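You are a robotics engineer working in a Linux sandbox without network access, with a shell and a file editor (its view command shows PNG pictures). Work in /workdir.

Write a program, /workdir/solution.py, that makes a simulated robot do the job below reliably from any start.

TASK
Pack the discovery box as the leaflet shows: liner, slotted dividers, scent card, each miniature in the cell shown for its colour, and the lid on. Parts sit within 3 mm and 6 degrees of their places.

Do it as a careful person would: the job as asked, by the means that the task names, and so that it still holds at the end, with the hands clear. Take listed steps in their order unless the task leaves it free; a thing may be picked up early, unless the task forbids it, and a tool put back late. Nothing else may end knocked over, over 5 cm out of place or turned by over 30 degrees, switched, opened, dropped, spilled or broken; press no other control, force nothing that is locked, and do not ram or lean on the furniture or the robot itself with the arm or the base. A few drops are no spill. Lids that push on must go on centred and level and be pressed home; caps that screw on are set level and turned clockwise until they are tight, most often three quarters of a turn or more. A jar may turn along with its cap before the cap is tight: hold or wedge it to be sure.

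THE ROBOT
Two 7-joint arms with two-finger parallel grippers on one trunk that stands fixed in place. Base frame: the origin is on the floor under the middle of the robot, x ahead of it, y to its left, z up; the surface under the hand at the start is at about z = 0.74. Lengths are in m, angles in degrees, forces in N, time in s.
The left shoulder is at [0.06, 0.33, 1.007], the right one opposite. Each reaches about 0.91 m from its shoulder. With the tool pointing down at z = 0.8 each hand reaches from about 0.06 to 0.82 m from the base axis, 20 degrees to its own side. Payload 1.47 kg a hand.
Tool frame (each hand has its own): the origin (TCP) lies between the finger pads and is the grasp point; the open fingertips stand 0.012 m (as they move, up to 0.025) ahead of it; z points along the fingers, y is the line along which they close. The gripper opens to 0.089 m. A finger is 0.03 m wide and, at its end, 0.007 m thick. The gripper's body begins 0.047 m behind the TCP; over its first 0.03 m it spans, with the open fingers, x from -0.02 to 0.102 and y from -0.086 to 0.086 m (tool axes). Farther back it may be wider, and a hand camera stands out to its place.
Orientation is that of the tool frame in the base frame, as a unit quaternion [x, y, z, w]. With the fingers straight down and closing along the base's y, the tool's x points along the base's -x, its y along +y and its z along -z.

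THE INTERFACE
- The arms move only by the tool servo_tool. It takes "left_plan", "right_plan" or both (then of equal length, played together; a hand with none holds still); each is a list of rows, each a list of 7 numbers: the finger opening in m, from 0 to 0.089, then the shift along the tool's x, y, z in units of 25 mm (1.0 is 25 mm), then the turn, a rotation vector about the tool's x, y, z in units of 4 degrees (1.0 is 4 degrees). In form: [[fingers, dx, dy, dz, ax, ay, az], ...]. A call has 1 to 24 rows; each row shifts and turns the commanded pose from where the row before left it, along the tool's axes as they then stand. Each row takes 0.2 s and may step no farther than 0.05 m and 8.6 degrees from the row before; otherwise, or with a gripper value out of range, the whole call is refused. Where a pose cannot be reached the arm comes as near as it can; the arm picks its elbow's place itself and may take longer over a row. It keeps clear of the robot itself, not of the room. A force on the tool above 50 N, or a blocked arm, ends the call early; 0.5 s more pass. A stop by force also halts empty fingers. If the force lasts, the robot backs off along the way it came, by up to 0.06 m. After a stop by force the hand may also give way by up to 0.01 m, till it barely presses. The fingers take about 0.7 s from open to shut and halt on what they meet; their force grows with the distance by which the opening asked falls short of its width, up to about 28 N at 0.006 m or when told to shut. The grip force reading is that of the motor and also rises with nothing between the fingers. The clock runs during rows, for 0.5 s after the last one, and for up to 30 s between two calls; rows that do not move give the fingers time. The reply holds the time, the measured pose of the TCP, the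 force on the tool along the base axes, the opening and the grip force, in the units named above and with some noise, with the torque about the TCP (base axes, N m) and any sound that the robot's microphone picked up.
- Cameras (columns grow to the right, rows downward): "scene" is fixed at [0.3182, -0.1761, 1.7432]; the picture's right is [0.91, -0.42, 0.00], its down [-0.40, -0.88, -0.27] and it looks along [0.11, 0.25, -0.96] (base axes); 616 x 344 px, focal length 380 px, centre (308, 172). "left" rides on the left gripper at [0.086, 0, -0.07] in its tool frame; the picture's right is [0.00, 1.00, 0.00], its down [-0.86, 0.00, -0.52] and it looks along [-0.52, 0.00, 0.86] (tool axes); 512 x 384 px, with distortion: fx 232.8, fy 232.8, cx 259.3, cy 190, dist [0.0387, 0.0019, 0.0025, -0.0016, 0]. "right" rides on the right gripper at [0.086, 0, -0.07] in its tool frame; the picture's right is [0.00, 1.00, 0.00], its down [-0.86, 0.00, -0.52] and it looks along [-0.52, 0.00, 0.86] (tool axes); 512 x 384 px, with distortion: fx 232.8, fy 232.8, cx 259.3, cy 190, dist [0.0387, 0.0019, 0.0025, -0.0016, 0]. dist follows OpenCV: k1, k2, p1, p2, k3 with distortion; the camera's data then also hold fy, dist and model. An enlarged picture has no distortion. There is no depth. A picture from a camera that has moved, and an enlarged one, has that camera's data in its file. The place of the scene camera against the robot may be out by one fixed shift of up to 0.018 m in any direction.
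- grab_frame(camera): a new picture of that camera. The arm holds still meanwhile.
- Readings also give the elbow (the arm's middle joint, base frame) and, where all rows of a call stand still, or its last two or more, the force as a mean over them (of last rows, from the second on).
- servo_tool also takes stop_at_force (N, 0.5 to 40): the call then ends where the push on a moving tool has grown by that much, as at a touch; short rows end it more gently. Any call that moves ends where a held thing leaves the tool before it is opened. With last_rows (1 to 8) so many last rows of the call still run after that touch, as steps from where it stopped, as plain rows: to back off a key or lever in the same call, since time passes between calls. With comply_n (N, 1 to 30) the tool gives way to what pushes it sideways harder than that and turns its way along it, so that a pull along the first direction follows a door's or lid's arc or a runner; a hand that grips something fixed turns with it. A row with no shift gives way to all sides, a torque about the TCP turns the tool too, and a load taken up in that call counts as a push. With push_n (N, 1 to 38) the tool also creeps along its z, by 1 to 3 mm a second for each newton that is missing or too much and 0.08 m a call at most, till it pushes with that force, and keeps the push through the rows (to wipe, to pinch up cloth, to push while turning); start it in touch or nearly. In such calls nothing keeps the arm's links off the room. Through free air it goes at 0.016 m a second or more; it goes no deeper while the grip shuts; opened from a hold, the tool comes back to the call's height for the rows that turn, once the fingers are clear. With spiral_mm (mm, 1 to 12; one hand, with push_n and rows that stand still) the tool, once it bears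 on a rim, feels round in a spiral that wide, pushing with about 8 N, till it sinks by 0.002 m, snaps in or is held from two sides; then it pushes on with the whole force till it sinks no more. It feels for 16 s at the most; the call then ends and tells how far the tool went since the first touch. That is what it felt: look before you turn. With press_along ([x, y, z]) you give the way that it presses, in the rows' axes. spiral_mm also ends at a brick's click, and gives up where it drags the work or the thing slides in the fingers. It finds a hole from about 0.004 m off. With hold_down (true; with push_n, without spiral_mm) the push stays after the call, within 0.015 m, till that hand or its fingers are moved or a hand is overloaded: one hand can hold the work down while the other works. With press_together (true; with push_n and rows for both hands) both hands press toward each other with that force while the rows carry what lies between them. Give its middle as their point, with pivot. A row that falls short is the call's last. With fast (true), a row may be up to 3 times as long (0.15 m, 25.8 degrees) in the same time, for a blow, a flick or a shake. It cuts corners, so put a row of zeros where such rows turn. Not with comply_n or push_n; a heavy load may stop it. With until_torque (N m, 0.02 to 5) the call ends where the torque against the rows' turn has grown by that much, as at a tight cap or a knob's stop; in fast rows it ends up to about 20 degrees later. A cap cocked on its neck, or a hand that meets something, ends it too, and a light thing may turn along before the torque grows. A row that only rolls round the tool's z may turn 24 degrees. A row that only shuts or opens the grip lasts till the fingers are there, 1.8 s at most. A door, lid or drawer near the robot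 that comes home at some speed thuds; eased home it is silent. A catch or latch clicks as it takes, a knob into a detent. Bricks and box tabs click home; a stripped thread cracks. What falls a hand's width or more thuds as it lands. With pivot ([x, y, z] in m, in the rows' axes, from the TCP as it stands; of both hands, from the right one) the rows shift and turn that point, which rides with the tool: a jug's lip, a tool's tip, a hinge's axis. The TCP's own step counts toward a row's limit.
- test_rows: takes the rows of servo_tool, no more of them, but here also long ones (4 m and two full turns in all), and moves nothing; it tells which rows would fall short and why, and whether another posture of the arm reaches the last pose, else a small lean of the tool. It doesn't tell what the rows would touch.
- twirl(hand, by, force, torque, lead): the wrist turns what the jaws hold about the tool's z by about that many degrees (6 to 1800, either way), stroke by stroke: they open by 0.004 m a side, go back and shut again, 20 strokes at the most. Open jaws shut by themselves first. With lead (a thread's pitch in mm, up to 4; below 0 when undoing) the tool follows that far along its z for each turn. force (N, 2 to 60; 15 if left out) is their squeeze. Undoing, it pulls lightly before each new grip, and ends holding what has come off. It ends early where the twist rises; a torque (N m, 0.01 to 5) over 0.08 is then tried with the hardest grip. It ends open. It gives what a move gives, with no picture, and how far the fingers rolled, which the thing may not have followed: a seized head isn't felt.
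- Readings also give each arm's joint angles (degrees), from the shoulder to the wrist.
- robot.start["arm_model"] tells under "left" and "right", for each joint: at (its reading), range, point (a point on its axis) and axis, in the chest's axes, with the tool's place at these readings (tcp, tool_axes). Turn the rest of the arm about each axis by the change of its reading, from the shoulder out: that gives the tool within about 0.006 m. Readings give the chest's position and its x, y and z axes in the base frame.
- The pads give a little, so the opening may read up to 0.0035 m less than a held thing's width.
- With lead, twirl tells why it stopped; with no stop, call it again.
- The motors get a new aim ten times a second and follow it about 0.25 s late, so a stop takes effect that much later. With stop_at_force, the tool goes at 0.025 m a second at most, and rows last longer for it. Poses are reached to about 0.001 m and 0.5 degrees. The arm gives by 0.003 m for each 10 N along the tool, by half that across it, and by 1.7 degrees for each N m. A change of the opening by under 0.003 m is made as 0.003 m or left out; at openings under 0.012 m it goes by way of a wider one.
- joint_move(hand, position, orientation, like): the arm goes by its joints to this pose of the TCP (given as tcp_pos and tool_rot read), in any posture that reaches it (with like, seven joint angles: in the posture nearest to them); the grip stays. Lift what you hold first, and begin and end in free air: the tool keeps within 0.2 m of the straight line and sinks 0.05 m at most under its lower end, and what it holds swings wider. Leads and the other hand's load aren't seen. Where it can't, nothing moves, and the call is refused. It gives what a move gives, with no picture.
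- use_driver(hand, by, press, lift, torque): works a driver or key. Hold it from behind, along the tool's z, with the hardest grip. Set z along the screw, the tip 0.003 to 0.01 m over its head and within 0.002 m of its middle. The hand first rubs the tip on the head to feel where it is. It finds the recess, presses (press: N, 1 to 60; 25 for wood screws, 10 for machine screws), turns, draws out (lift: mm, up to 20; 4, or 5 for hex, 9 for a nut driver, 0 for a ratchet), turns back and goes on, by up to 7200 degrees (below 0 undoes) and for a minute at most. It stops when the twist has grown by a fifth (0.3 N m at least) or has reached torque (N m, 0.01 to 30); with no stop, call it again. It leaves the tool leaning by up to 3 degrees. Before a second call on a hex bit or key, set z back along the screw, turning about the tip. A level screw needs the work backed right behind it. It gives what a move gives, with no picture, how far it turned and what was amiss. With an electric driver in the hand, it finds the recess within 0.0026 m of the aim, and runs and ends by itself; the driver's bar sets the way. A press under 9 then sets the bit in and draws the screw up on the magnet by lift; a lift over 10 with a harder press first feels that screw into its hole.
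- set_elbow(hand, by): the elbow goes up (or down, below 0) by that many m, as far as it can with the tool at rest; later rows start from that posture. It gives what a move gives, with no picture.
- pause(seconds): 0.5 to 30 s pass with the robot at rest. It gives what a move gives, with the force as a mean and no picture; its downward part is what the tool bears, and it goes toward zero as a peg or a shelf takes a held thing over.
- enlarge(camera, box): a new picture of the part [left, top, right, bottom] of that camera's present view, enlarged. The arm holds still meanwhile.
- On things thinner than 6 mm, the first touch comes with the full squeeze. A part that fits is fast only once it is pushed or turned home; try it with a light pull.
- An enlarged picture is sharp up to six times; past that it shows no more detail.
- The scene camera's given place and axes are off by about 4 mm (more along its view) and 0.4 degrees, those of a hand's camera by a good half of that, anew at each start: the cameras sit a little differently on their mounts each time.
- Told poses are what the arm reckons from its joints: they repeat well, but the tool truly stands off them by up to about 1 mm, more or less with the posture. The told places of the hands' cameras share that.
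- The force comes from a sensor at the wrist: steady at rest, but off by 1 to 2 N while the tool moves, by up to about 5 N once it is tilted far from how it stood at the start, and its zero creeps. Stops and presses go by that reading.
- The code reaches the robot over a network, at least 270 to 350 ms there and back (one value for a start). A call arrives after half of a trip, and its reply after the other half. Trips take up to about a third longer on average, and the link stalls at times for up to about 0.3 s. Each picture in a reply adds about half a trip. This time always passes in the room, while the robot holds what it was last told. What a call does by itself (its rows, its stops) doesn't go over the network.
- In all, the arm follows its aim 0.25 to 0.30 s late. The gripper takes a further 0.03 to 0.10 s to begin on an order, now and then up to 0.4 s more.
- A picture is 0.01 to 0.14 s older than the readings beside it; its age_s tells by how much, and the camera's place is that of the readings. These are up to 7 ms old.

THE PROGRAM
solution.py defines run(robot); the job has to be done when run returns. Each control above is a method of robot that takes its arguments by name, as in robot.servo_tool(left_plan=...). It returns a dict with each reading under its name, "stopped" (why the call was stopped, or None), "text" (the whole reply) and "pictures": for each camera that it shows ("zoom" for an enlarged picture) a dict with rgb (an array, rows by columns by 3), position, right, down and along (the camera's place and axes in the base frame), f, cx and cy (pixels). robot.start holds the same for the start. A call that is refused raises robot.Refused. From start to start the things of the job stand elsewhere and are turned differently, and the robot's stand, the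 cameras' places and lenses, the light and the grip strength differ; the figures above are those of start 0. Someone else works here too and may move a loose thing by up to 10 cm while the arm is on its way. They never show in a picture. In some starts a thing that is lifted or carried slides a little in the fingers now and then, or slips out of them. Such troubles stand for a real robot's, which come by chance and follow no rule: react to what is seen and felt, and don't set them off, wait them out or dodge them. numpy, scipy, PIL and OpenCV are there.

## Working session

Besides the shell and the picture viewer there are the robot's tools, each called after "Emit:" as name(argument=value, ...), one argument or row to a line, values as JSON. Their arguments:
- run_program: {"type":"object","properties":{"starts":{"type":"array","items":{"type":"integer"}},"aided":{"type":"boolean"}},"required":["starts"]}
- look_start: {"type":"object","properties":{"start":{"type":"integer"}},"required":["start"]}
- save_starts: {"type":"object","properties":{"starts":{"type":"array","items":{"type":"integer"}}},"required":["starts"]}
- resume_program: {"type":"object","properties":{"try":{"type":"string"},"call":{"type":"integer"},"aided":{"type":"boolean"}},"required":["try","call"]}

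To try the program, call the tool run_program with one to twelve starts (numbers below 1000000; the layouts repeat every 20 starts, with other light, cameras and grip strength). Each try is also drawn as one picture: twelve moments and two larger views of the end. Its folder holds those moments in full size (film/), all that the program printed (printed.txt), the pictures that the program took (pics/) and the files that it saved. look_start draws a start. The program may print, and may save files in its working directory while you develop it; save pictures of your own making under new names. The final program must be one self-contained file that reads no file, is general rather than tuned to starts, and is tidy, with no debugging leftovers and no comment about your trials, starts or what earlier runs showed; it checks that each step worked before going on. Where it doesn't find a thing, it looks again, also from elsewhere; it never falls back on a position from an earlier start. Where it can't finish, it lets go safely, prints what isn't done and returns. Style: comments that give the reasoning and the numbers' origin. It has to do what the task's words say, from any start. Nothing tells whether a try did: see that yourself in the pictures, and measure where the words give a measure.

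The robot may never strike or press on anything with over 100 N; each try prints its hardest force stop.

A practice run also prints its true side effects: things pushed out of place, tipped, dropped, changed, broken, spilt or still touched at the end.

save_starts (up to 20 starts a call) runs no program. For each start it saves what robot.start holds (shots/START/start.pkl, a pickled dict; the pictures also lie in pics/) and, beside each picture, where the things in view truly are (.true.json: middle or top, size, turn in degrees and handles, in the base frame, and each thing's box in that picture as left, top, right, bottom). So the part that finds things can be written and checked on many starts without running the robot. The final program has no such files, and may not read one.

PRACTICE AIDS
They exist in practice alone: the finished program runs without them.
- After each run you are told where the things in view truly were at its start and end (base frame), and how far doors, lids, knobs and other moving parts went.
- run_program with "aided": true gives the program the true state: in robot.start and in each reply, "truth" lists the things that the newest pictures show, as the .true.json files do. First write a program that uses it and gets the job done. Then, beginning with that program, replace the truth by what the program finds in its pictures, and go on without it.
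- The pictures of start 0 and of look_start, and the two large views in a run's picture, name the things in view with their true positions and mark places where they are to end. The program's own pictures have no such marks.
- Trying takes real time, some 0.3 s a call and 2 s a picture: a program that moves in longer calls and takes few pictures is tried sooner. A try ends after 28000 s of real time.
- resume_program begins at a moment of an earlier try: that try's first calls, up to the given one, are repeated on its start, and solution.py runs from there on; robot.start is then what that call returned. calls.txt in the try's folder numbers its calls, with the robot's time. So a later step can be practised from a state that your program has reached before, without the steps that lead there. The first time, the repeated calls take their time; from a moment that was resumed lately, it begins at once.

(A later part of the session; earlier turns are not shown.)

Emit:
run_program(
  starts=[310,313,314,316,318,319],
  aided=true,
)

```text
start 310: the program ran to its end; ended at 893 s after 309 calls; force stops 0; side effects: none; picture: runs/023_start310/film.png
truly, at the start (base frame, m): discovery box middle [0.512, -0.085, 0.757], turned 175.0 degrees; grooved liner middle [0.647, 0.151, 0.76], turned -83.0 degrees; black divider middle [0.408, 0.115, 0.77], turned -76.0 degrees; yellow divider middle [0.467, 0.129, 0.77], turned -76.0 degrees; black divider middle [0.437, 0.122, 0.77], turned -76.0 degrees; yellow divider middle [0.496, 0.136, 0.77], turned -76.0 degrees; scent card middle [0.525, 0.143, 0.773], turned -76.0 degrees; red miniature middle [0.671, -0.259, 0.768], turned -121.0 degrees; orange miniature middle [0.826, -0.417, 0.768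], turned -124.0 degrees; yellow miniature middle [0.659, -0.035, 0.77], turned -72.0 degrees; green miniature middle [0.417, -0.219, 0.768], turned 129.0 degrees; teal miniature middle [0.495, -0.219, 0.768], turned 113.0 degrees; blue miniature middle [0.77, -0.14, 0.768], turned -170.0 degrees; purple miniature middle [0.643, -0.489, 0.768], turned 138.0 degrees; pink miniature middle [0.709, -0.151, 0.769], turned -108.0 degrees; white miniature middle [0.774, -0.333, 0.768], turned 170.0 degrees
truly, at the end (base frame, m): discovery box middle [0.513, -0.085, 0.757], turned 175.0 degrees; grooved liner middle [0.514, -0.084, 0.766], turned -5.0 degrees; black divider middle [0.515, -0.07, 0.764], turned -5.0 degrees; yellow divider middle [0.53, -0.088, 0.764], turned -95.0 degrees; black divider middle [0.512, -0.103, 0.764], turned 175.0 degrees; yellow divider middle [0.497, -0.085, 0.764], turned -95.0 degrees; scent card middle [0.495, 0.096, 0.763], turned -64.0 degrees; red miniature middle [0.671, -0.259, 0.768], turned -121.0 degrees; orange miniature middle [0.826, -0.417, 0.768], turned -124.0 degrees; yellow miniature middle [0.659, -0.035, 0.77], turned -72.0 degrees; green miniature middle [0.417, -0.219, 0.768], turned 129.0 degrees; teal miniature middle [0.495, -0.219, 0.768], turned 113.0 degrees; blue miniature middle [0.77, -0.14, 0.768], turned -170.0 degrees; purple miniature middle [0.643, -0.489, 0.768], turned 138.0 degrees; pink miniature middle [0.709, -0.151, 0.769], turned -108.0 degrees; white miniature middle [0.774, -0.333, 0.768], turned 170.0 degrees
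Trouble: the first black divider slipped out of the fingers.
Trouble: the second black divider slipped out of the fingers.
Trouble: the first yellow divider slipped out of the fingers.
Trouble: the scent card slipped out of the fingers.
card given up the scent card is out of reach
Trouble: the lid slipped out of the fingers.
The box is packed and closed.

start 313: the program ran to its end; ended at 1318 s after 442 calls; force stops 0; side effects: none; picture: runs/023_start313/film.png
truly, at the start (base frame, m): discovery box middle [0.518, -0.03, 0.757], turned -24.0 degrees; grooved liner middle [0.559, 0.255, 0.76], turned -72.0 degrees; black divider middle [0.316, 0.278, 0.77], turned -100.0 degrees; yellow divider middle [0.375, 0.268, 0.77], turned -100.0 degrees; black divider middle [0.346, 0.273, 0.77], turned -100.0 degrees; yellow divider middle [0.405, 0.262, 0.77], turned -100.0 degrees; scent card middle [0.434, 0.257, 0.773], turned -100.0 degrees; red miniature middle [0.505, -0.29, 0.768], turned 73.0 degrees; orange miniature middle [0.356, -0.344, 0.768], turned -53.0 degrees; yellow miniature middle [0.396, 0.009, 0.769], turned 41.0 degrees; green miniature middle [0.657, 0.128, 0.768], turned -62.0 degrees; teal miniature middle [0.586, -0.282, 0.768], turned -104.0 degrees; blue miniature middle [0.581, -0.42, 0.768], turned 151.0 degrees; purple miniature middle [0.407, 0.084, 0.77], turned 75.0 degrees; pink miniature middle [0.675, -0.296, 0.768], turned -24.0 degrees; white miniature middle [0.546, -0.195, 0.768], turned -168.0 degrees
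truly, at the end (base frame, m): discovery box middle [0.52, -0.028, 0.757], turned -24.0 degrees; grooved liner middle [0.52, -0.029, 0.766], turned -24.0 degrees; black divider middle [0.526, -0.017, 0.764], turned -24.0 degrees; yellow divider middle [0.534, -0.038, 0.764], turned -114.0 degrees; black divider middle [0.512, -0.047, 0.764], turned -24.0 degrees; yellow divider middle [0.504, -0.025, 0.764], turned -114.0 degrees; scent card middle [0.517, 0.073, 0.743], turned -24.0 degrees; red miniature middle [0.505, -0.29, 0.768], turned 73.0 degrees; orange miniature middle [0.356, -0.344, 0.768], turned -53.0 degrees; yellow miniature middle [0.396, 0.009, 0.769], turned 41.0 degrees; green miniature middle [0.657, 0.128, 0.768], turned -62.0 degrees; teal miniature middle [0.586, -0.282, 0.768], turned -104.0 degrees; blue miniature middle [0.581, -0.42, 0.768], turned 151.0 degrees; purple miniature middle [0.407, 0.084, 0.77], turned 75.0 degrees; pink miniature middle [0.675, -0.296, 0.768], turned -24.0 degrees; white miniature middle [0.546, -0.195, 0.768], turned -168.0 degrees
Trouble: the first black divider slipped out of the fingers.
Trouble: the second black divider slipped out of the fingers.
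Trouble: the first yellow divider slipped out of the fingers.
Trouble: the second yellow divider slipped out of the fingers.
Trouble: the scent card slipped out of the fingers.
Trouble: the fingers met something above the scent card.
Trouble: the fingers met something above the scent card.
Trouble: the fingers met something above the scent card.
Trouble: the fingers met something above the scent card.
Trouble: the fingers met something above the scent card.
Trouble: the fingers met something above the scent card.
Trouble: the fingers met something above the scent card.
card given up the scent card could not be packed
Trouble: the lid slipped out of the fingers.
The box is packed and closed.

start 314: the program ran to its end; ended at 1269 s after 429 calls; force stops 0; side effects: none; picture: runs/023_start314/film.png
truly, at the start (base frame, m): discovery box middle [0.539, 0.049, 0.757], turned -120.0 degrees; grooved liner middle [0.618, 0.267, 0.76], turned 82.0 degrees; black divider middle [0.392, 0.276, 0.77], turned -117.0 degrees; yellow divider middle [0.446, 0.249, 0.77], turned -117.0 degrees; black divider middle [0.419, 0.263, 0.77], turned -117.0 degrees; yellow divider middle [0.472, 0.235, 0.77], turned -117.0 degrees; scent card middle [0.499, 0.222, 0.773], turned -117.0 degrees; red miniature middle [0.583, -0.123, 0.768], turned -63.0 degrees; orange miniature middle [0.496, -0.209, 0.768], turned -19.0 degrees; yellow miniature middle [0.373, 0.12, 0.768], turned -54.0 degrees; green miniature middle [0.561, -0.178, 0.768], turned -173.0 degrees; teal miniature middle [0.343, -0.282, 0.768], turned 34.0 degrees; blue miniature middle [0.712, -0.269, 0.768], turned 157.0 degrees; purple miniature middle [0.341, 0.052, 0.768], turned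 64.0 degrees; pink miniature middle [0.615, -0.196, 0.768], turned 76.0 degrees; white miniature middle [0.66, -0.397, 0.768], turned -156.0 degrees
truly, at the end (base frame, m): discovery box middle [0.539, 0.05, 0.757], turned -121.0 degrees; grooved liner middle [0.539, 0.051, 0.766], turned 59.0 degrees; black divider middle [0.527, 0.058, 0.764], turned -121.0 degrees; yellow divider middle [0.55, 0.063, 0.764], turned 149.0 degrees; black divider middle [0.555, 0.041, 0.764], turned -121.0 degrees; yellow divider middle [0.532, 0.035, 0.764], turned 149.0 degrees; scent card middle [0.494, 0.078, 0.775], turned 59.0 degrees; red miniature middle [0.583, -0.123, 0.768], turned -63.0 degrees; orange miniature middle [0.496, -0.209, 0.768], turned -19.0 degrees; yellow miniature middle [0.373, 0.12, 0.768], turned -54.0 degrees; green miniature middle [0.561, -0.178, 0.768], turned -173.0 degrees; teal miniature middle [0.343, -0.282, 0.768], turned 34.0 degrees; blue miniature middle [0.712, -0.269, 0.768], turned 157.0 degrees; purple miniature middle [0.341, 0.052, 0.768], turned 64.0 degrees; pink miniature middle [0.615, -0.196, 0.768], turned 76.0 degrees; white miniature middle [0.66, -0.397, 0.768], turned -156.0 degrees
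Trouble: the liner slipped out of the fingers.
Trouble: the first black divider slipped out of the fingers.
Trouble: the second black divider slipped out of the fingers.
Trouble: the fingers met something above the second black divider.
Trouble: the fingers met something above the second black divider.
Trouble: the first yellow divider slipped out of the fingers.
Trouble: the second yellow divider slipped out of the fingers.
Trouble: the scent card slipped out of the fingers.
Trouble: the lid slipped out of the fingers.
Trouble: the lid does not show in its place.
Trouble: the lid does not show in its place.
Not done: the lid does not show in its place. Not packed: red miniature, orange miniature, yellow miniature, green miniature, teal miniature, blue miniature, purple miniature, pink miniature, white miniature.

start 316: the program ran to its end; ended at 1213 s after 594 calls; force stops 0; side effects: none; picture: runs/023_start316/film.png
truly, at the start (base frame, m): discovery box middle [0.494, -0.008, 0.757], turned 112.0 degrees; grooved liner middle [0.653, 0.211, 0.76], turned -174.0 degrees; black divider middle [0.44, 0.189, 0.77], turned -85.0 degrees; yellow divider middle [0.5, 0.194, 0.77], turned -85.0 degrees; black divider middle [0.47, 0.192, 0.77], turned -85.0 degrees; yellow divider middle [0.53, 0.197, 0.77], turned -85.0 degrees; scent card middle [0.56, 0.2, 0.773], turned -85.0 degrees; red miniature middle [0.606, -0.293, 0.768], turned 67.0 degrees; orange miniature middle [0.701, -0.356, 0.768], turned 1.0 degrees; yellow miniature middle [0.646, 0.085, 0.768], turned 54.0 degrees; green miniature middle [0.568, -0.131, 0.77], turned -8.0 degrees; teal miniature middle [0.581, -0.455, 0.768], turned 137.0 degrees; blue miniature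 middle [0.607, -0.038, 0.77], turned -170.0 degrees; purple miniature middle [0.404, -0.381, 0.768], turned 106.0 degrees; pink miniature middle [0.761, -0.371, 0.768], turned 123.0 degrees; white miniature middle [0.545, -0.317, 0.768], turned 97.0 degrees
truly, at the end (base frame, m): discovery box middle [0.492, -0.005, 0.757], turned 118.0 degrees; grooved liner middle [0.493, -0.006, 0.766], turned -62.0 degrees; black divider middle [0.505, 0.001, 0.764], turned 118.0 degrees; yellow divider middle [0.5, 0.194, 0.77], turned -85.0 degrees; black divider middle [0.493, -0.017, 0.773], turned -60.0 degrees; yellow divider middle [0.53, 0.197, 0.77], turned -85.0 degrees; scent card middle [0.56, 0.2, 0.773], turned -85.0 degrees; red miniature middle [0.606, -0.293, 0.768], turned 67.0 degrees; orange miniature middle [0.701, -0.356, 0.768], turned 1.0 degrees; yellow miniature middle [0.646, 0.085, 0.768], turned 54.0 degrees; green miniature middle [0.568, -0.131, 0.77], turned -8.0 degrees; teal miniature middle [0.581, -0.455, 0.768], turned 137.0 degrees; blue miniature middle [0.607, -0.038, 0.77], turned -170.0 degrees; purple miniature middle [0.404, -0.381, 0.768], turned 106.0 degrees; pink miniature middle [0.761, -0.371, 0.768], turned 123.0 degrees; white miniature middle [0.545, -0.317, 0.768], turned 97.0 degrees
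Trouble: the first black divider slipped out of the fingers.
Trouble: the second black divider does not sit in the fingers as it should.
Trouble: the second black divider does not go in.
Trouble: the second black divider does not sit in the fingers as it should.
Trouble: the second black divider does not sit in the fingers as it should.
Trouble: the second black divider does not sit in the fingers as it should.
Trouble: the second black divider does not sit in the fingers as it should.
Trouble: the second black divider does not go in.
Trouble: the second black divider slipped out of the fingers.
Not done: the second black divider could not be packed. Not packed: second black divider, first yellow divider, second yellow divider, scent card, red miniature, orange miniature, yellow miniature, green miniature, teal miniature, blue miniature, purple miniature, pink miniature, white miniature, lid.

start 318: the program ran to its end; ended at 828 s after 316 calls; force stops 0; side effects: none; picture: runs/023_start318/film.png
truly, at the start (base frame, m): discovery box middle [0.368, 0.015, 0.756], turned -54.0 degrees; grooved liner middle [0.596, 0.173, 0.76], turned -178.0 degrees; black divider middle [0.347, 0.182, 0.77], turned -79.0 degrees; yellow divider middle [0.406, 0.194, 0.77], turned -79.0 degrees; black divider middle [0.377, 0.188, 0.77], turned -79.0 degrees; yellow divider middle [0.436, 0.199, 0.77], turned -79.0 degrees; scent card middle [0.465, 0.205, 0.773], turned -79.0 degrees; red miniature middle [0.606, -0.25, 0.768], turned 94.0 degrees; orange miniature middle [0.636, 0.001, 0.768], turned -22.0 degrees; yellow miniature middle [0.419, -0.425, 0.768], turned -20.0 degrees; green miniature middle [0.495, -0.212, 0.768], turned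 93.0 degrees; teal miniature middle [0.483, -0.051, 0.77], turned -178.0 degrees; blue miniature middle [0.608, -0.198, 0.768], turned -123.0 degrees; purple miniature middle [0.535, -0.302, 0.768], turned 57.0 degrees; pink miniature middle [0.546, -0.19, 0.768], turned 45.0 degrees; white miniature middle [0.666, -0.332, 0.768], turned 6.0 degrees
truly, at the end (base frame, m): discovery box middle [0.37, 0.015, 0.756], turned -54.0 degrees; grooved liner middle [0.46, 0.335, 0.776], turned -121.0 degrees; black divider middle [0.382, 0.022, 0.764], turned 126.0 degrees; yellow divider middle [0.567, 0.223, 0.758], turned -31.0 degrees; black divider middle [0.356, 0.002, 0.763], turned -54.0 degrees; yellow divider middle [0.438, 0.2, 0.77], turned -79.0 degrees; scent card middle [0.467, 0.206, 0.773], turned -79.0 degrees; red miniature middle [0.606, -0.25, 0.768], turned 94.0 degrees; orange miniature middle [0.636, 0.001, 0.768], turned -22.0 degrees; yellow miniature middle [0.419, -0.425, 0.768], turned -20.0 degrees; green miniature middle [0.495, -0.212, 0.768], turned 93.0 degrees; teal miniature middle [0.483, -0.051, 0.77], turned -178.0 degrees; blue miniature middle [0.608, -0.198, 0.768], turned -123.0 degrees; purple miniature middle [0.535, -0.302, 0.768], turned 57.0 degrees; pink miniature middle [0.546, -0.19, 0.768], turned 45.0 degrees; white miniature middle [0.666, -0.332, 0.768], turned 6.0 degrees
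Trouble: the liner slipped out of the fingers.
Trouble: the first black divider slipped out of the fingers.
Trouble: the first yellow divider slipped out of the fingers.
The liner is not where it was; looking for it.
The liner is not where it was; looking for it.
The liner is not where it was; looking for it.
The liner is not where it was; looking for it.
The liner is not where it was; looking for it.
Not done: the liner was not found. Not packed: first yellow divider, second yellow divider, scent card, red miniature, orange miniature, yellow miniature, green miniature, teal miniature, blue miniature, purple miniature, pink miniature, white miniature, lid.
Trouble: the spot for the first yellow divider is not free.
Trouble: the spot for the first yellow divider is not free.

start 319: the program ran to its end; ended at 1679 s after 664 calls; force stops 0; side effects: none; picture: runs/023_start319/film.png
truly, at the start (base frame, m): discovery box middle [0.377, 0.122, 0.757], turned 130.0 degrees; grooved liner middle [0.605, 0.323, 0.76], turned 132.0 degrees; black divider middle [0.338, 0.302, 0.77], turned -78.0 degrees; yellow divider middle [0.397, 0.315, 0.77], turned -78.0 degrees; black divider middle [0.368, 0.309, 0.77], turned -78.0 degrees; yellow divider middle [0.426, 0.321, 0.77], turned -78.0 degrees; scent card middle [0.456, 0.328, 0.773], turned -78.0 degrees; red miniature middle [0.346, -0.099, 0.768], turned 48.0 degrees; orange miniature middle [0.569, -0.107, 0.768], turned 34.0 degrees; yellow miniature middle [0.45, -0.136, 0.768], turned -24.0 degrees; green miniature middle [0.648, -0.053, 0.768], turned 41.0 degrees; teal miniature middle [0.509, -0.131, 0.768], turned -66.0 degrees; blue miniature middle [0.717, -0.275, 0.768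], turned 139.0 degrees; purple miniature middle [0.581, 0.13, 0.77], turned 13.0 degrees; pink miniature middle [0.557, -0.208, 0.768], turned -106.0 degrees; white miniature middle [0.539, 0.068, 0.77], turned 173.0 degrees
truly, at the end (base frame, m): discovery box middle [0.379, 0.122, 0.757], turned 129.0 degrees; grooved liner middle [0.379, 0.122, 0.766], turned -51.0 degrees; black divider middle [0.39, 0.131, 0.764], turned -52.0 degrees; yellow divider middle [0.387, 0.108, 0.764], turned 39.0 degrees; black divider middle [0.364, 0.11, 0.763], turned 128.0 degrees; yellow divider middle [0.366, 0.134, 0.763], turned 39.0 degrees; scent card middle [0.42, 0.154, 0.775], turned 128.0 degrees; red miniature middle [0.346, -0.099, 0.768], turned 48.0 degrees; orange miniature middle [0.569, -0.107, 0.768], turned 34.0 degrees; yellow miniature middle [0.45, -0.136, 0.768], turned -24.0 degrees; green miniature middle [0.648, -0.053, 0.768], turned 41.0 degrees; teal miniature middle [0.509, -0.131, 0.768], turned -66.0 degrees; blue miniature middle [0.717, -0.275, 0.768], turned 139.0 degrees; purple miniature middle [0.581, 0.13, 0.77], turned 13.0 degrees; pink miniature middle [0.557, -0.208, 0.768], turned -106.0 degrees; white miniature middle [0.539, 0.068, 0.77], turned 173.0 degrees
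Trouble: the liner slipped out of the fingers.
Trouble: the second black divider slipped out of the fingers.
Trouble: the first yellow divider slipped out of the fingers.
Trouble: the first yellow divider slipped out of the fingers.
Trouble: the second yellow divider slipped out of the fingers.
Trouble: the second yellow divider does not go in.
Trouble: the scent card slipped out of the fingers.
Trouble: the fingers met something above the scent card.
Trouble: the fingers met something above the scent card.
Trouble: the fingers met something above the scent card.
Trouble: the lid slipped out of the fingers.
The box is packed and closed.
```

```bash
cd /workdir && ls && wc -l src/*.py && ls runs | tail -30
```

```text
__pycache__
build.sh
dev.py
drop.py
drop2.py
drop3.py
e_left.npy
e_right.npy
ed.py
exp1.py
exp2.py
exp3.py
exp4.py
lg.py
lib0.py
m1.py
m2.py
m3.py
meas.py
mont.py
mt.py
old
pics
rec.py
runs
shim.py
shots
solution.py
src
start0
sv
t1.py
t10.py
t11.py
t12.py
t13.py
t14.py
t15.py
t16.py
t17.py
t18.py
t19.py
t2.py
t20.py
t21.py
t22.py
t23.py
t24.py
t25.py
t26.py
t27.py
t3.py
t4.py
t5.py
t6.py
t7.py
t8.py
t9.py
tools.py
v
   121 src/a_geom.py
   464 src/b_shapes.py
   475 src/c_vision.py
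   237 src/d_arm.py
   104 src/dev_hooks.py
   824 src/e_job.py
  2225 total
014_start141
014_start142
014_start152
015_start0
016_start203
016_start204
016_start205
016_start207
016_start208
016_start209
016_start210
016_start211
017_start305
017_start308
017_start310
017_start313
017_start314
017_start315
017_start316
017_start317
018_start310
019_start310
021_start305
022_start305
023_start310
023_start313
023_start314
023_start316
023_start318
023_start319
```

```bash
cd /workdir && cat src/e_job.py
```

```text
# ---------------------------------------------------------------- the bench: what is where

def cheapest(options):
    """Of tuples that begin with a cost, the one with the lowest."""
    return min(options, key=lambda option: option[0], default=(np.inf,))


def insist(step, *arguments):
    """Try a step up to three times."""
    for _ in range(2):
        try:
            return step(*arguments)
        except Lost:
            raise
        except Trouble as trouble:
            print(f"Trouble: {trouble}.")
    return step(*arguments)


class Bench:
    """The things on the table, and moving the arms among them."""

    def __init__(self, robot):
        self.arms = self.left, self.right = Arm(robot, "left"), Arm(robot, "right")
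        self.leaflet, self.lid = Thing("leaflet", Leaflet()), Thing("lid", Lid())
        self.box, self.liner = Thing("box", Box()), Thing("liner", Liner())
        self.plates = []
        self.rack = Thing("rack", Rack(self.plates))
        self.plates += [Thing(name, shape, upright(0, y, z), self.rack) for name, shape, y, z in (
            ("first black divider", BLACK_DIVIDER, -60, 12),
            ("second black divider", BLACK_DIVIDER, -30, 12),
            ("first yellow divider", YELLOW_DIVIDER, 0, 12),
            ("second yellow divider", YELLOW_DIVIDER, 30, 12), ("scent card", CARD, 60, 4))]
        self.slots = {plate: plate.local for plate in self.plates}
        self.miniatures = {c: Thing(c + " miniature", Miniature(c)) for c in SCENTS}
        # In this order they are spotted: what is found first rules out its place for the rest.
        self.things = [self.leaflet, self.lid, self.box, self.rack, self.liner,
                       *self.miniatures.values(), *self.plates]
        self.base = self.box  # what the next part is set into or onto
        self.table = self.bare = None

    def around(self, thing):
        """The other things whose places are known and that no hand holds."""
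        return [other for other in self.things
                if other is not thing and other.known and other.carrier not in self.arms]

    def on_table(self, points):
        return (self.table.inset(points) > 8) & (self.leaflet.inset(points) < 0)

    def strain(self, arm, T):
        """How awkward a tool pose is: about 0.1 if easy, infinite if it cannot be done."""
        lean = 180 - tilt_of(T)
        slack = min(arm.slack(T), arm.slack(raised(T, max(CARRY - T[2, 3], 0))))
        if slack < 6 or lean > 100 or abs(arm.roll(T)) > 150 or (room := self.leaflet_room(T)) < 4:
            return np.inf
        # What stands beyond our table is unknown, so a low hand should not hang over its edge.
        hand = apply(T, hand_points(OPEN))
        overhang = -self.table.inset(hand[hand[:, 2] < TABLE + 140]).min(initial=0)
        across = max(-arm.mirror * T[1, 3], 0)
        mishaps = sum(is_near(T, old, 25, 20) for old in arm.mishaps)
        return ((arm.roll(T) / 130) ** 4 + 8 / slack + overhang / 30 + across / 300
                + max(18 - room, 0) / 2 + 6 * mishaps)

    def effort(self, arm, thing, T, grip):
        """The strain of gripping a thing at T, and more the nearer the hand comes to all else."""
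        tool = T @ grip
        hand = apply(tool, hand_points(thing.shape.span(grip) + 8))
        if 180 - tilt_of(tool) > 62 or hand[:, 2].min() < TABLE + 2:
            return np.inf
        cost = self.strain(arm, tool)
        if cost < np.inf and thing.carrier is not self.rack:
            room = min(other.distance(hand) for other in self.around(thing))
            cost += np.interp(room, (-10, 0, 3, 10), (40, 6, 1, 0))
        return cost

    def leaflet_room(self, T):
        """How far the hand stays from the leaflet's board and what props it up."""
        x, y, z = apply(inverse(self.leaflet.pose @ Leaflet.board) @ T, hand_points(OPEN)).T
        return np.maximum.reduce([abs(x) - 210, -y, z - 300]).min()

    def go(self, arm, goal, opening=None):
        """Take an arm somewhere over the table, with the other one out of its way. An arm that
        has wound itself up to a joint's limit gets there from its rest posture."""
        for other in self.arms:
            if other is not arm or (arm.twist > 150 and not arm.load):
                self.park(other)
        try:
            self.travel(arm, goal, opening)
        except Short:
            self.park(arm, force=True)
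            arm.mishaps.append(goal)
            self.travel(arm, goal, opening)
            arm.mishaps.pop()

    def travel(self, arm, goal, opening=None):
        """Rise to carrying height, cross over and come down; if the leaflet is in the way, cross
        by way of a point nearer to the robot."""
        up, over = (raised(T, max(CARRY - T[2, 3], 0)) for T in (arm.aim, goal))
        route = [up, over, goal]
        if self.table and min(map(self.leaflet_room, arm.path(up, over, arm.joints[6], 30)[0])) < 15:
            nearer = up.copy()
            nearer[:3, 3] = (self.leaflet.pose[0, 3] - 200, (up[1, 3] + over[1, 3]) / 2, CARRY + 40)
            route.insert(1, nearer)
        arm.move(*route, opening=opening)

    def park(self, arm, force=False):
        if difference(arm.aim, arm.rest)[0] > 10:
            try:
                self.travel(arm, arm.rest)
            except Short:
                if arm.pose[2, 3] < CARRY - 10:  # too low for a move by the joints
                    raise
                force = True
            force = force or arm.twist > 90
        if force:
            arm.untwist()


class Lookout(Bench):
    """Finding things with the hands' cameras."""

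    def picture(self, arm, points=None):
        view = arm.picture(points)
        view.solids += arm.load.solids() if arm.load else []
        return view

    def overview(self, shift=0.0):
        """Views that cover the whole table, taken with the free hands."""
        views = []
        for arm in self.arms:
            if not arm.load:
                m = arm.mirror
                for x, y, lean in ((380, 270, 20), (630, 250, 30), (460 + 40 * m, 0, 30 + 5 * m)):
                    self.go(arm, tool_down((x - shift, y * m, TABLE + 330), 180, lean), OPEN)
                    views.append(arm.picture())
        return views

    def survey(self, shift=0.0):
        """Spot all that stands on the table before the work begins."""
        chart = TableMap(self.overview(shift), *WORKPLACE)
        # The table is the rectangle round all wide stretches of wood.
        wood, mat = (ndimage.binary_opening(chart.layer(colour, 0) > 0.7, np.ones((21, 21)))
                     for colour in ("wood", "mat"))
        middle, size, yaw = cv2.minAreaRect(chart.points[wood][:, :2].astype(np.float32))
        self.table = Thing("table", Shape(), upright(*middle, TABLE, yaw))
        self.table.shape.extent = block(*(np.array([-0.5, 0.5]) * s for s in (*size, 0)))
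        loose = [thing for thing in self.things if thing.carrier is None]
        for i, thing in enumerate(loose):
            self.spot(thing, chart, loose[:i], thing.shape.turns)
        # What is not wood, mat or the place of a part is someone else's thing: keep 45 from it.
        ours = (chart.layer("wood", 0) + chart.layer("mat", 0) * ndimage.binary_dilation(mat, iterations=25)) > 0.6
        for thing in self.around(self.leaflet):
            ours |= thing.inset(chart.points) > -30
        ours = ndimage.binary_closing(ours, iterations=2)
        self.bare = chart.points[ndimage.distance_transform_edt(ours) * chart.cell > 45][::23]
        return [thing.name for thing in loose if not thing.known]

    def spot(self, thing, chart, others, turns):
        """Update a thing's pose from its colour pattern, away from the others' places."""
        allowed = self.table.inset(chart.points) > (60 if thing is self.leaflet else 5)
        for other in others:
            if other is not thing and other.known and other.carrier is None:
                allowed &= other.inset(chart.points) < -8
        T, score = chart.spot(thing.shape, allowed, turns)
        if score < 0.3:
            return False
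        thing.pose = raised(T, 1 + (Box.floor if self.box.carrier is thing else 0))
        return True

    def spot_near(self, thing, view, radius, turns):
        middle, reach = thing.pose[:2, 3], radius + np.abs(thing.shape.extent[:, 0]).max() + 40
        before = thing.pose
        if self.spot(thing, TableMap([view], middle - reach, middle + reach), self.things[:5], turns) \
                and np.linalg.norm(thing.pose[:2, 3] - middle) < radius:
            return True
        thing.pose = before
        return False

    def viewpoints(self, point, arm, distance, leans=(0, 55)):
        """Tool poses for looking at a point, as (strain, pose). Upright or leaning by 55, the
        camera looks down at 27 degrees off the vertical."""
        found = []
        for yaw, lean in itertools.product(range(0, 360, 30), leans):
            T = arm.looking_at(point, distance + 0.8 * lean, yaw, lean)
            found.append((self.strain(arm, T) + lean / 100, T))
        return [option for option in found if option[0] < np.inf]

    def look_round(self, point, distance, radius, count):
        """Views of a point from several sides, by the free hand that gets round it best."""
        def ease(arm):
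            return sum(1 / (1 + cost) for cost, _ in self.viewpoints(point, arm, distance))
        arm = max((arm for arm in self.arms if not arm.load), key=ease)
        views, options = [], self.viewpoints(point, arm, distance)

        def likeness_of_ray(T):
            return max((unit(apply(T, arm.mount[:3, 3]) - point) @ unit(view.eye - point)
                        for view in views), default=0)
        while options and len(views) < count:
            _, index = cheapest((cost + 12 * likeness_of_ray(T) + difference(T, arm.aim)[1] / 300, i)
                                for i, (cost, T) in enumerate(options))
            with contextlib.suppress(Short):  # another side will do
                self.go(arm, options.pop(index)[1], OPEN)
                views.append(arm.picture(point + corners_of(np.zeros((2, 3)), radius)))
        return views

    def measure(self, thing, arm):
        """Fit a thing from where the hand is. Returns the view, or None if it isn't there."""
        shape, before = thing.shape, thing.pose
        view = self.picture(arm, thing.corners(25))
        turns = shape.turns if shape.symmetry == 4 else yaw_of(before) + np.arange(-8, 9, 2)
        self.spot_near(thing, view, 25, turns)  # glare may hide its colour; then start from before
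        best = fit_turned([view], shape, [thing.pose @ upright(yaw=turn) for turn in shape.guesses],
                          shape.spread)
        thing.pose = best.pose if best.merit > 0.6 else before
        return view if best.merit > 0.6 else None

    def look_at(self, thing, arms, distance, tried=()):
        """Take the first arm that can to an easy, untried viewpoint. Returns the arm, or None."""
        cost, *choice = cheapest(
            (cost + rank + sum(difference(T, old)[1] < 45 for old in tried), arm, T)
            for rank, arm in enumerate(arms) if not arm.load
            for cost, T in self.viewpoints(thing.middle, arm, distance))
        if cost == np.inf:
            return None
        self.go(*choice, OPEN)
        return choice[0]

    def locate(self, thing, arms):
        """Measure a large thing from close by. If it is not where it was, look round there from
        higher up, and then over the whole table. Returns the close view."""
        tried = []
        for attempt in range(5):
            arm = self.look_at(thing, arms, 250, tried)
            if arm:
                tried.append(arm.aim)
                view = self.measure(thing, arm)
                if view:
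                    return view
                print(f"The {thing.name} is not where it was; looking for it.")
                self.look_at(thing, [arm], 380)
                if attempt != 2 and self.spot_near(thing, self.picture(arm), 150, thing.shape.turns):
                    continue
            chart = TableMap(self.overview(20 * attempt), *WORKPLACE)
            self.spot(thing, chart, self.things[:5], thing.shape.turns)
        raise Lost(f"the {thing.name} was not found")

    def locate_in_rack(self, plate, arms):
        """A plate has 3 of play along its slot and leans a little, so it gets a fit of its own."""
        view = self.locate(self.rack, arms)
        view.solids += [(self.rack.pose, Rack.extent)]
        view.solids += [solid for other in self.plates if other is not plate
                        and other.carrier is self.rack for solid in other.solids()]
        result = fit([view], plate.shape, plate.pose, (1.5, 0.5, 0.2, 1.5, 0.2, 0.7),
                     plate.pose @ upright(z=12))
        if result.matched < 0.6:
            plate.ride_on(None)
            raise Trouble(f"the {plate.name} is not in its slot")
        plate.pose = result.pose

    def locate_fallen(self, thing, seat):
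        """Seek a plate, the liner or the lid in any attitude: where it fell, then round there,
        then all over the table. A clear fit ends the search; else the best one counts."""
        shape, fell, best = thing.shape, thing.middle, Fit(None)
        seeds = [self.base.pose @ seat @ upright(yaw=turn) for turn in (0, 180)]
        if thing in self.slots:
            seeds.append(self.rack.pose @ self.slots[thing])
        for attempt in range(3):
            points = [fell]
            if attempt:
                views = self.look_round(fell, 320, 300, 3) if attempt == 1 else self.overview()
                region = (fell, 220, 4) if attempt == 1 else (self.table.middle, 550, 6)
                found = ColourSpace(views, *region, self.around(thing), self.on_table).search(shape, 60)
                points = [apply(T, shape.extent.mean(0)) for T in found[:3]]
            for point in points:
                best = max(best, self.examine_fallen(thing, point, seeds), key=lambda result: result.merit)
                if best.merit > 0.74 - 0.05 * attempt:
                    thing.pose = best.pose
                    return
        raise Lost(f"the {thing.name} was not found")

    def examine_fallen(self, thing, point, seeds):
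        """Look at a place from three sides and fit the thing there. If it lies off the middle of
        the views, look again."""
        shape = thing.shape
        for _ in range(2):
            views = self.look_round(point, 220, 90, 3)
            if len(views) < 3:
                return Fit(None)
            result = fit_loose(ColourSpace(views, point, 110, 2.5, self.around(thing), self.on_table),
                               shape, seeds)
            before, point = point, apply(result.pose, shape.extent.mean(0))
            if result.merit < 0.6 or np.linalg.norm((point - before)[:2]) < 40:
                break
        if shape.slotted and slots_show(views, shape, result.pose) < 0:
< truncated lines 295-518 >
...elf.relay_plans(
                thing, [(0, grip) for grip in shape.fallen_grips()],
                [[np.eye(4)], [shape.lying @ upright(yaw=90 * k) for k in range(4)]], onward))
        else:
            plans = [(*plan, None) for plan in self.direct_plans(thing, thing.pose, seat)]
            if cheapest(plans)[0] > 2.5 and not isinstance(shape, Plate):
                @cache
                def from_spot(x, y):
                    return 2 + cheapest(self.direct_plans(thing, upright(x, y, TABLE), seat))[0]
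                plans += self.relay_plans(
                    thing, [(lean / 50, grip) for lean in shape.leans for grip in shape.grips(lean)],
                    [[np.eye(4)]], lambda place: from_spot(*place[:2, 3]))
        cost, *plan = cheapest(plans)
        if cost == np.inf:
            raise Lost(f"the {thing.name} is out of reach")
        return plan

    def likely_arms(self, thing, seat):
        """The arms, the one that will probably take the thing first."""
        plans = list(self.direct_plans(thing, thing.pose, seat))
        return sorted(self.arms, key=lambda arm: min(
            [cost for cost, by, _ in plans if by is arm]
            + [9 + np.linalg.norm(thing.pose[:3, 3] - arm.shoulder)]))


# ---------------------------------------------------------------- the job

# The seats leave 0.5 to 1 of play, about what the arm errs by: where it is blocked, try beside.
NUDGES = ((0, 0), (0, 0), (0.8, 0), (-0.8, 0), (0, 0.8), (0, -0.8), (1.3, 1.3), (-1.3, -1.3),
          (1.3, -1.3), (-1.3, 1.3))


class Packer(Planner):
    def pick(self, arm, thing, grip):
        """Come down with the fingers 4.5 clear on each side, shut them and lift."""
        T, width = thing.pose @ grip, thing.shape.span(grip)
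        up = unit(Z - T[2, 1] * T[:3, 1])  # as near to the vertical as the pads allow
        top = max(thing.corners()[:, 2].max(), TABLE + 62)  # nothing else stands higher than that
        hover = max(top + 8 - apply(T, hand_points(OPEN if width > 50 else width))[:, 2].min(), 20)
        self.go(arm, pose(hover * up) @ T, opening=width + 9)
        thing.settled = False
        beyond = thing.shape.beyond(grip)
        if arm.feel_to(T, 4, 2.5) > 2:
            arm.mishaps.append(T)
            arm.move(pose(hover * up) @ T)
            raise Trouble(f"the fingers met something above the {thing.name}")
        if beyond:
            arm.feel_to(T @ pose((0, 0, beyond)), 2, 0.6)
        arm.grip(0)
        if not -3.5 < arm.gap - width < 1.5 or arm.gap < 0.5:
            arm.grip(max(arm.gap, width) + 8)
            arm.move(pose(hover * up) @ T)
            raise Trouble(f"the fingers missed the {thing.name}")
        # The pads centre and square it; only the hand's error along them stays.
        error = inverse(arm.pose) @ T
        thing.local = pose(error[:3, 3] * (1, 0, 1), turn_of(error) * Y) @ inverse(grip)
        thing.carrier, arm.load, arm.load_width = arm, thing, arm.gap
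        if arm.feel_to(raised(arm.aim, 20), 10, 4):
            raise Trouble(f"the {thing.name} did not come free")

    def hand_over(self, giver):
        """Pass a plate to the other hand, which takes it by its upper edge. Returns that arm."""
        thing, shape = giver.load, giver.load.shape
        taker, = (arm for arm in self.arms if arm is not giver)
        self.go(giver, raised(giver.aim, max(CARRY - giver.aim[2, 3], 0)))
        if giver.load_width > 20:  # held by its edges it may have tipped, and its face shows well
            view = giver.picture(thing.corners(8))
            thing.pose = fit([view], shape, thing.pose, (1.5, 0.5, 1.5, 8, 3, 0.5),
                             giver.pose @ pose((0, 0, finger_tip(giver.gap)))).pose
            if slots_show([view], shape, thing.pose) < -0.1:
                thing.pose = thing.pose @ shape.upside_down
        cost, *poses = cheapest(self.meetings(giver, taker))
        if cost == np.inf:
            raise Trouble(f"the other hand has no room to take the {thing.name}")
        self.go(giver, poses[0])
        T = giver.pose @ inverse(poses[0]) @ poses[1]
        grip, ready = inverse(thing.pose) @ T, T @ pose((0, 0, -45))
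        taker.mishaps.append(T)
        self.travel(taker, ready, opening=16)
        if taker.feel_to(T, 3, 2.5) < 2:
            taker.grip(0)
        if not 0.5 < taker.gap < 4:
            taker.grip(16)
            taker.move(ready)
            giver.grip(0)
            raise Trouble(f"the {taker.side} hand missed the {thing.name}")
        taker.mishaps.pop()
        giver.let_go(taker)
        thing.local, taker.load, taker.load_width = inverse(grip), thing, taker.gap
        giver.grip(giver.gap + 10)
        giver.move(giver.aim @ pose((0, 0, -60)))
        return taker

    def release(self, arm, carrier):
        arm.let_go(carrier)
        arm.grip(arm.gap + 6.5)
        arm.move(raised(arm.aim, 30))

    def set_down(self, arm, place):
        thing = arm.load

        def at(height):
            return raised(place, height) @ inverse(thing.local)
        self.go(arm, at(70))
        if arm.feel_to(at(8), 4, 4):
            arm.move(at(70))
            self.bare = self.bare[np.linalg.norm(self.bare - place[:3, 3], axis=1) > 70]
            raise Trouble(f"the spot for the {thing.name} is not free")
        arm.feel_to(at(-8), 3, 0.8)
        self.release(arm, None)
        thing.pose, thing.settled = place, tilt_of(place) < 1

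    def put_aside(self, arm):
        """Set the load down, the way it hangs, on whatever free spot the hand reaches."""
        thing, grip = arm.load, inverse(arm.load.local)
        attitudes = [np.eye(4)]
        if isinstance(thing.shape, Miniature):
            attitudes += [thing.shape.lying @ upright(yaw=90 * k) for k in range(4)]
        cost, *place = cheapest(
            (self.effort(arm, thing, place, grip) + tilt_of(place) / 30, place)
            for spot in self.free_spots(thing, 12) for heading in range(0, 360, 30)
            for place in upright(*spot, heading) @ attitudes)
        if cost == np.inf:
            raise Lost(f"there is no room to set the {thing.name} down")
        self.set_down(arm, *place)

    def line_up(self, arm, seat, doubtful):
        """Hover over the seat and measure both it and the load. Returns the seat as it is used."""
        thing, shape = arm.load, arm.load.shape
        for _ in range(3):
            cost, turned = self.best_seat(arm, shape, inverse(thing.local), seat)
            if cost == np.inf:
                raise Trouble(f"the seat of the {thing.name} is out of this hand's reach")

            def hover():  # 10 over the card's top
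                foot = self.base.pose @ turned
                return raised(foot, TABLE + 72 - foot[2, 3]) @ inverse(thing.local)
            self.go(arm, hover() @ pose(shape.peek))
            view = self.measure_base(arm)
            if view:
                self.measure_held(arm, view if shape.wide else self.view_of_load(arm), doubtful)
                arm.move(hover())
                return turned
            self.locate(self.base, self.arms)
        raise Trouble(f"the {self.base.name} does not show under the {thing.name}")

    def insert(self, arm, seat):
        """Lower the load into its seat by feel, and let go if it has got there."""
        thing, shape = arm.load, arm.load.shape
        for attempt, nudge in enumerate(NUDGES):
            turned = self.line_up(arm, seat, doubtful=attempt > 0)
            home = self.base.pose @ upright(*nudge) @ turned @ inverse(thing.local)
            arm.move(raised(home, shape.mouth + 4))
            arm.move(raised(home, shape.mouth + 3))
            stop = shape.stop_short(inverse(thing.local))
            if not (arm.feel_to(raised(home, shape.mouth - 6), 4, 0.8)
                    or arm.feel_to(raised(home, max(stop, 4)), 5, 2) > 1.5):
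                for force in (shape.push, shape.push + 3):
                    if arm.pose[2, 3] - home[2, 3] > stop + 2:
                        arm.feel_to(raised(home, stop or -6), force, 0.7)
                # The mat lies 4 under the box's floor: without a floor the box has been moved.
                if (-3 < arm.pose[2, 3] - home[2, 3] - stop < 2.5
                        and (shape.wide or self.measure_base(arm))):
                    self.release(arm, self.base)
                    thing.local = turned
                    if stop:
                        self.press(arm, thing)
                    return
            arm.feel_to(raised(arm.aim, home[2, 3] + shape.mouth + 4 - arm.aim[2, 3]), 10, 4)
        raise Trouble(f"the {thing.name} does not go in")

    def press(self, arm, plate):
        """Push a plate home with shut fingers, harder if it stays more than 2 proud."""
        T = plate.pose @ tool_down((0, 0, plate.shape.height + finger_tip(0)), 0)
        T = min((T @ upright(yaw=yaw) for yaw in (0, 180)), key=lambda t: difference(t, arm.aim)[1])
        for force in (5, 10, 15):
            arm.move(raised(T, 20), opening=0)
            arm.feel_to(raised(T, -6), force, 1)
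            height = arm.pose[2, 3] - T[2, 3]
            arm.move(raised(T, 30))
            if height < 2:
                return
        raise Lost(f"the {plate.name} stands {height:.0f} mm proud")

    def is_seated(self, shape, T, seat):
        """Whether T is within 2.5 mm and 5 degrees of a seat, one way round or another."""
        return any(is_near(T, self.base.pose @ seat @ upright(yaw=turn), 2.5, 5)
                   for turn in range(0, 360, 360 // shape.symmetry))

    def fetch(self, thing, seat):
        """Find a thing and take it, with a grip that will do for its seat. Returns the arm, or
        None if the thing is found in its seat."""
        for _ in range(5):
            arms = self.likely_arms(thing, seat)
            if thing.carrier is self.rack:
                self.locate_in_rack(thing, arms)
            elif isinstance(thing.shape, Miniature):
                self.locate_miniature(thing, arms)
            elif thing.settled and thing not in self.plates:
                self.locate(thing, arms)
            else:
                self.locate_fallen(thing, seat)
            if self.is_seated(thing.shape, thing.pose, seat):
                thing.ride_on(self.base)
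                return None
            arm, grip, place = self.plan(thing, seat)
            self.pick(arm, thing, grip)
            if place is None:
                return arm
            self.set_down(arm, place)
        raise Trouble(f"the {thing.name} gives no grip that suits its seat")

    def pack(self, thing, seat):
        """Fetch a thing and set it into its seat, starting afresh after each trouble."""
        for _ in range(8):
            try:
                if thing.carrier in self.arms and thing not in self.plates:
                    self.put_aside(thing.carrier)
                arm = thing.carrier if thing.carrier in self.arms else self.fetch(thing, seat)
                if arm and thing in self.plates and not thing.shape.suits(inverse(thing.local)):
                    arm = self.hand_over(arm)
                if arm:
                    self.insert(arm, seat)
                return
            except Dropped as trouble:
                print(f"Trouble: {trouble}.")
                thing.pose = upright(*thing.pose[:2, 3], TABLE, yaw_of(thing.pose))
            except Lost:
                raise
            except Trouble as trouble:
                print(f"Trouble: {trouble}.")
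        raise Lost(f"the {thing.name} could not be packed")

    def prepare(self):
        """Find everything, read the leaflet and calibrate. Returns the cells' colours."""
        for arm in self.arms[::-1]:
            self.park(arm)
        if self.survey() and self.survey(40) and (missing := self.survey(-40)):
            raise Lost(f"not found: {', '.join(missing)}")
        colours = insist(self.read_leaflet)
        for arm in self.arms[::-1]:
            insist(self.calibrate, arm)
        return colours

    def check_cells(self, colours):
        """Look into the box and pack again any miniature whose cap does not show in its cell."""
        views = self.look_round(self.liner.middle + 30 * Z, 230, 70, 3)
        for colour, cell in zip(colours, CELLS):
            thing = self.miniatures[colour]
            if cap_shows(views, colour, thing.pose) < 0.5:
                print(f"The {thing.name} does not show in its cell; looking again.")
                thing.ride_on(None)
                self.pack(thing, upright(*cell))

    def check_lid(self, seat):
        views = self.look_round(self.lid.middle, 250, 85, 2)
        result = fit(views, self.lid.shape, self.lid.pose, self.lid.shape.spread)
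        if result.merit < 0.6 or not self.is_seated(self.lid.shape, result.pose, seat):
            raise Trouble("the lid does not show in its place")

    def work(self):
        colours = self.prepare()
        insist(self.locate, self.box, self.arms)
        # The box takes the liner either way round; the card's side goes where it is easy to reach.
        seats = [upright(yaw=yaw) @ upright(0, -Liner.offset, Box.floor) for yaw in (0, 180)]
        self.pack(self.liner, min(seats, key=lambda seat: min(
            self.strain(self.left, self.box.pose @ seat @ upright(0, 56) @ grip)
            for grip in CARD.grips(0))))
        # From now on the liner is what is measured, and the box goes with it.
        self.liner.ride_on(None)
        self.box.ride_on(self.liner)
        self.base = self.liner
        half = Liner.pitch / 2
        seats = (upright(0, half), upright(0, -half), upright(half, yaw=90), upright(-half, yaw=90),
                 upright(0, np.mean(Liner.pocket)))
        for plate, seat in zip(self.plates, seats):
            self.pack(plate, seat)
        for colour, cell in zip(colours, CELLS):
            self.pack(self.miniatures[colour], upright(*cell))
        self.check_cells(colours)
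        seat = upright(0, Liner.offset, Box.height - Box.floor)
        self.pack(self.lid, seat)
        insist(self.check_lid, seat)

    def unpacked(self):
        liner = [] if self.base is self.liner else [self.liner]
        return liner + [thing for thing in (*self.plates, *self.miniatures.values(), self.lid)
                        if thing.carrier is not self.liner]

    def withdraw(self):
        """Leave with empty hands, well clear of everything."""
        for arm in sorted(self.arms, key=lambda arm: not arm.load):
            with contextlib.suppress(Trouble):
                if arm.load:
                    insist(self.put_aside, arm)
                self.park(arm)


def run(robot):
    packer = Packer(robot)
    try:
        packer.work()
        print("The box is packed and closed.")
    except (Trouble, robot.Refused) as trouble:
        names = ", ".join(thing.name for thing in packer.unpacked())
        print(f"Not done: {trouble}." + (f" Not packed: {names}." if names else ""))
    packer.withdraw()
```

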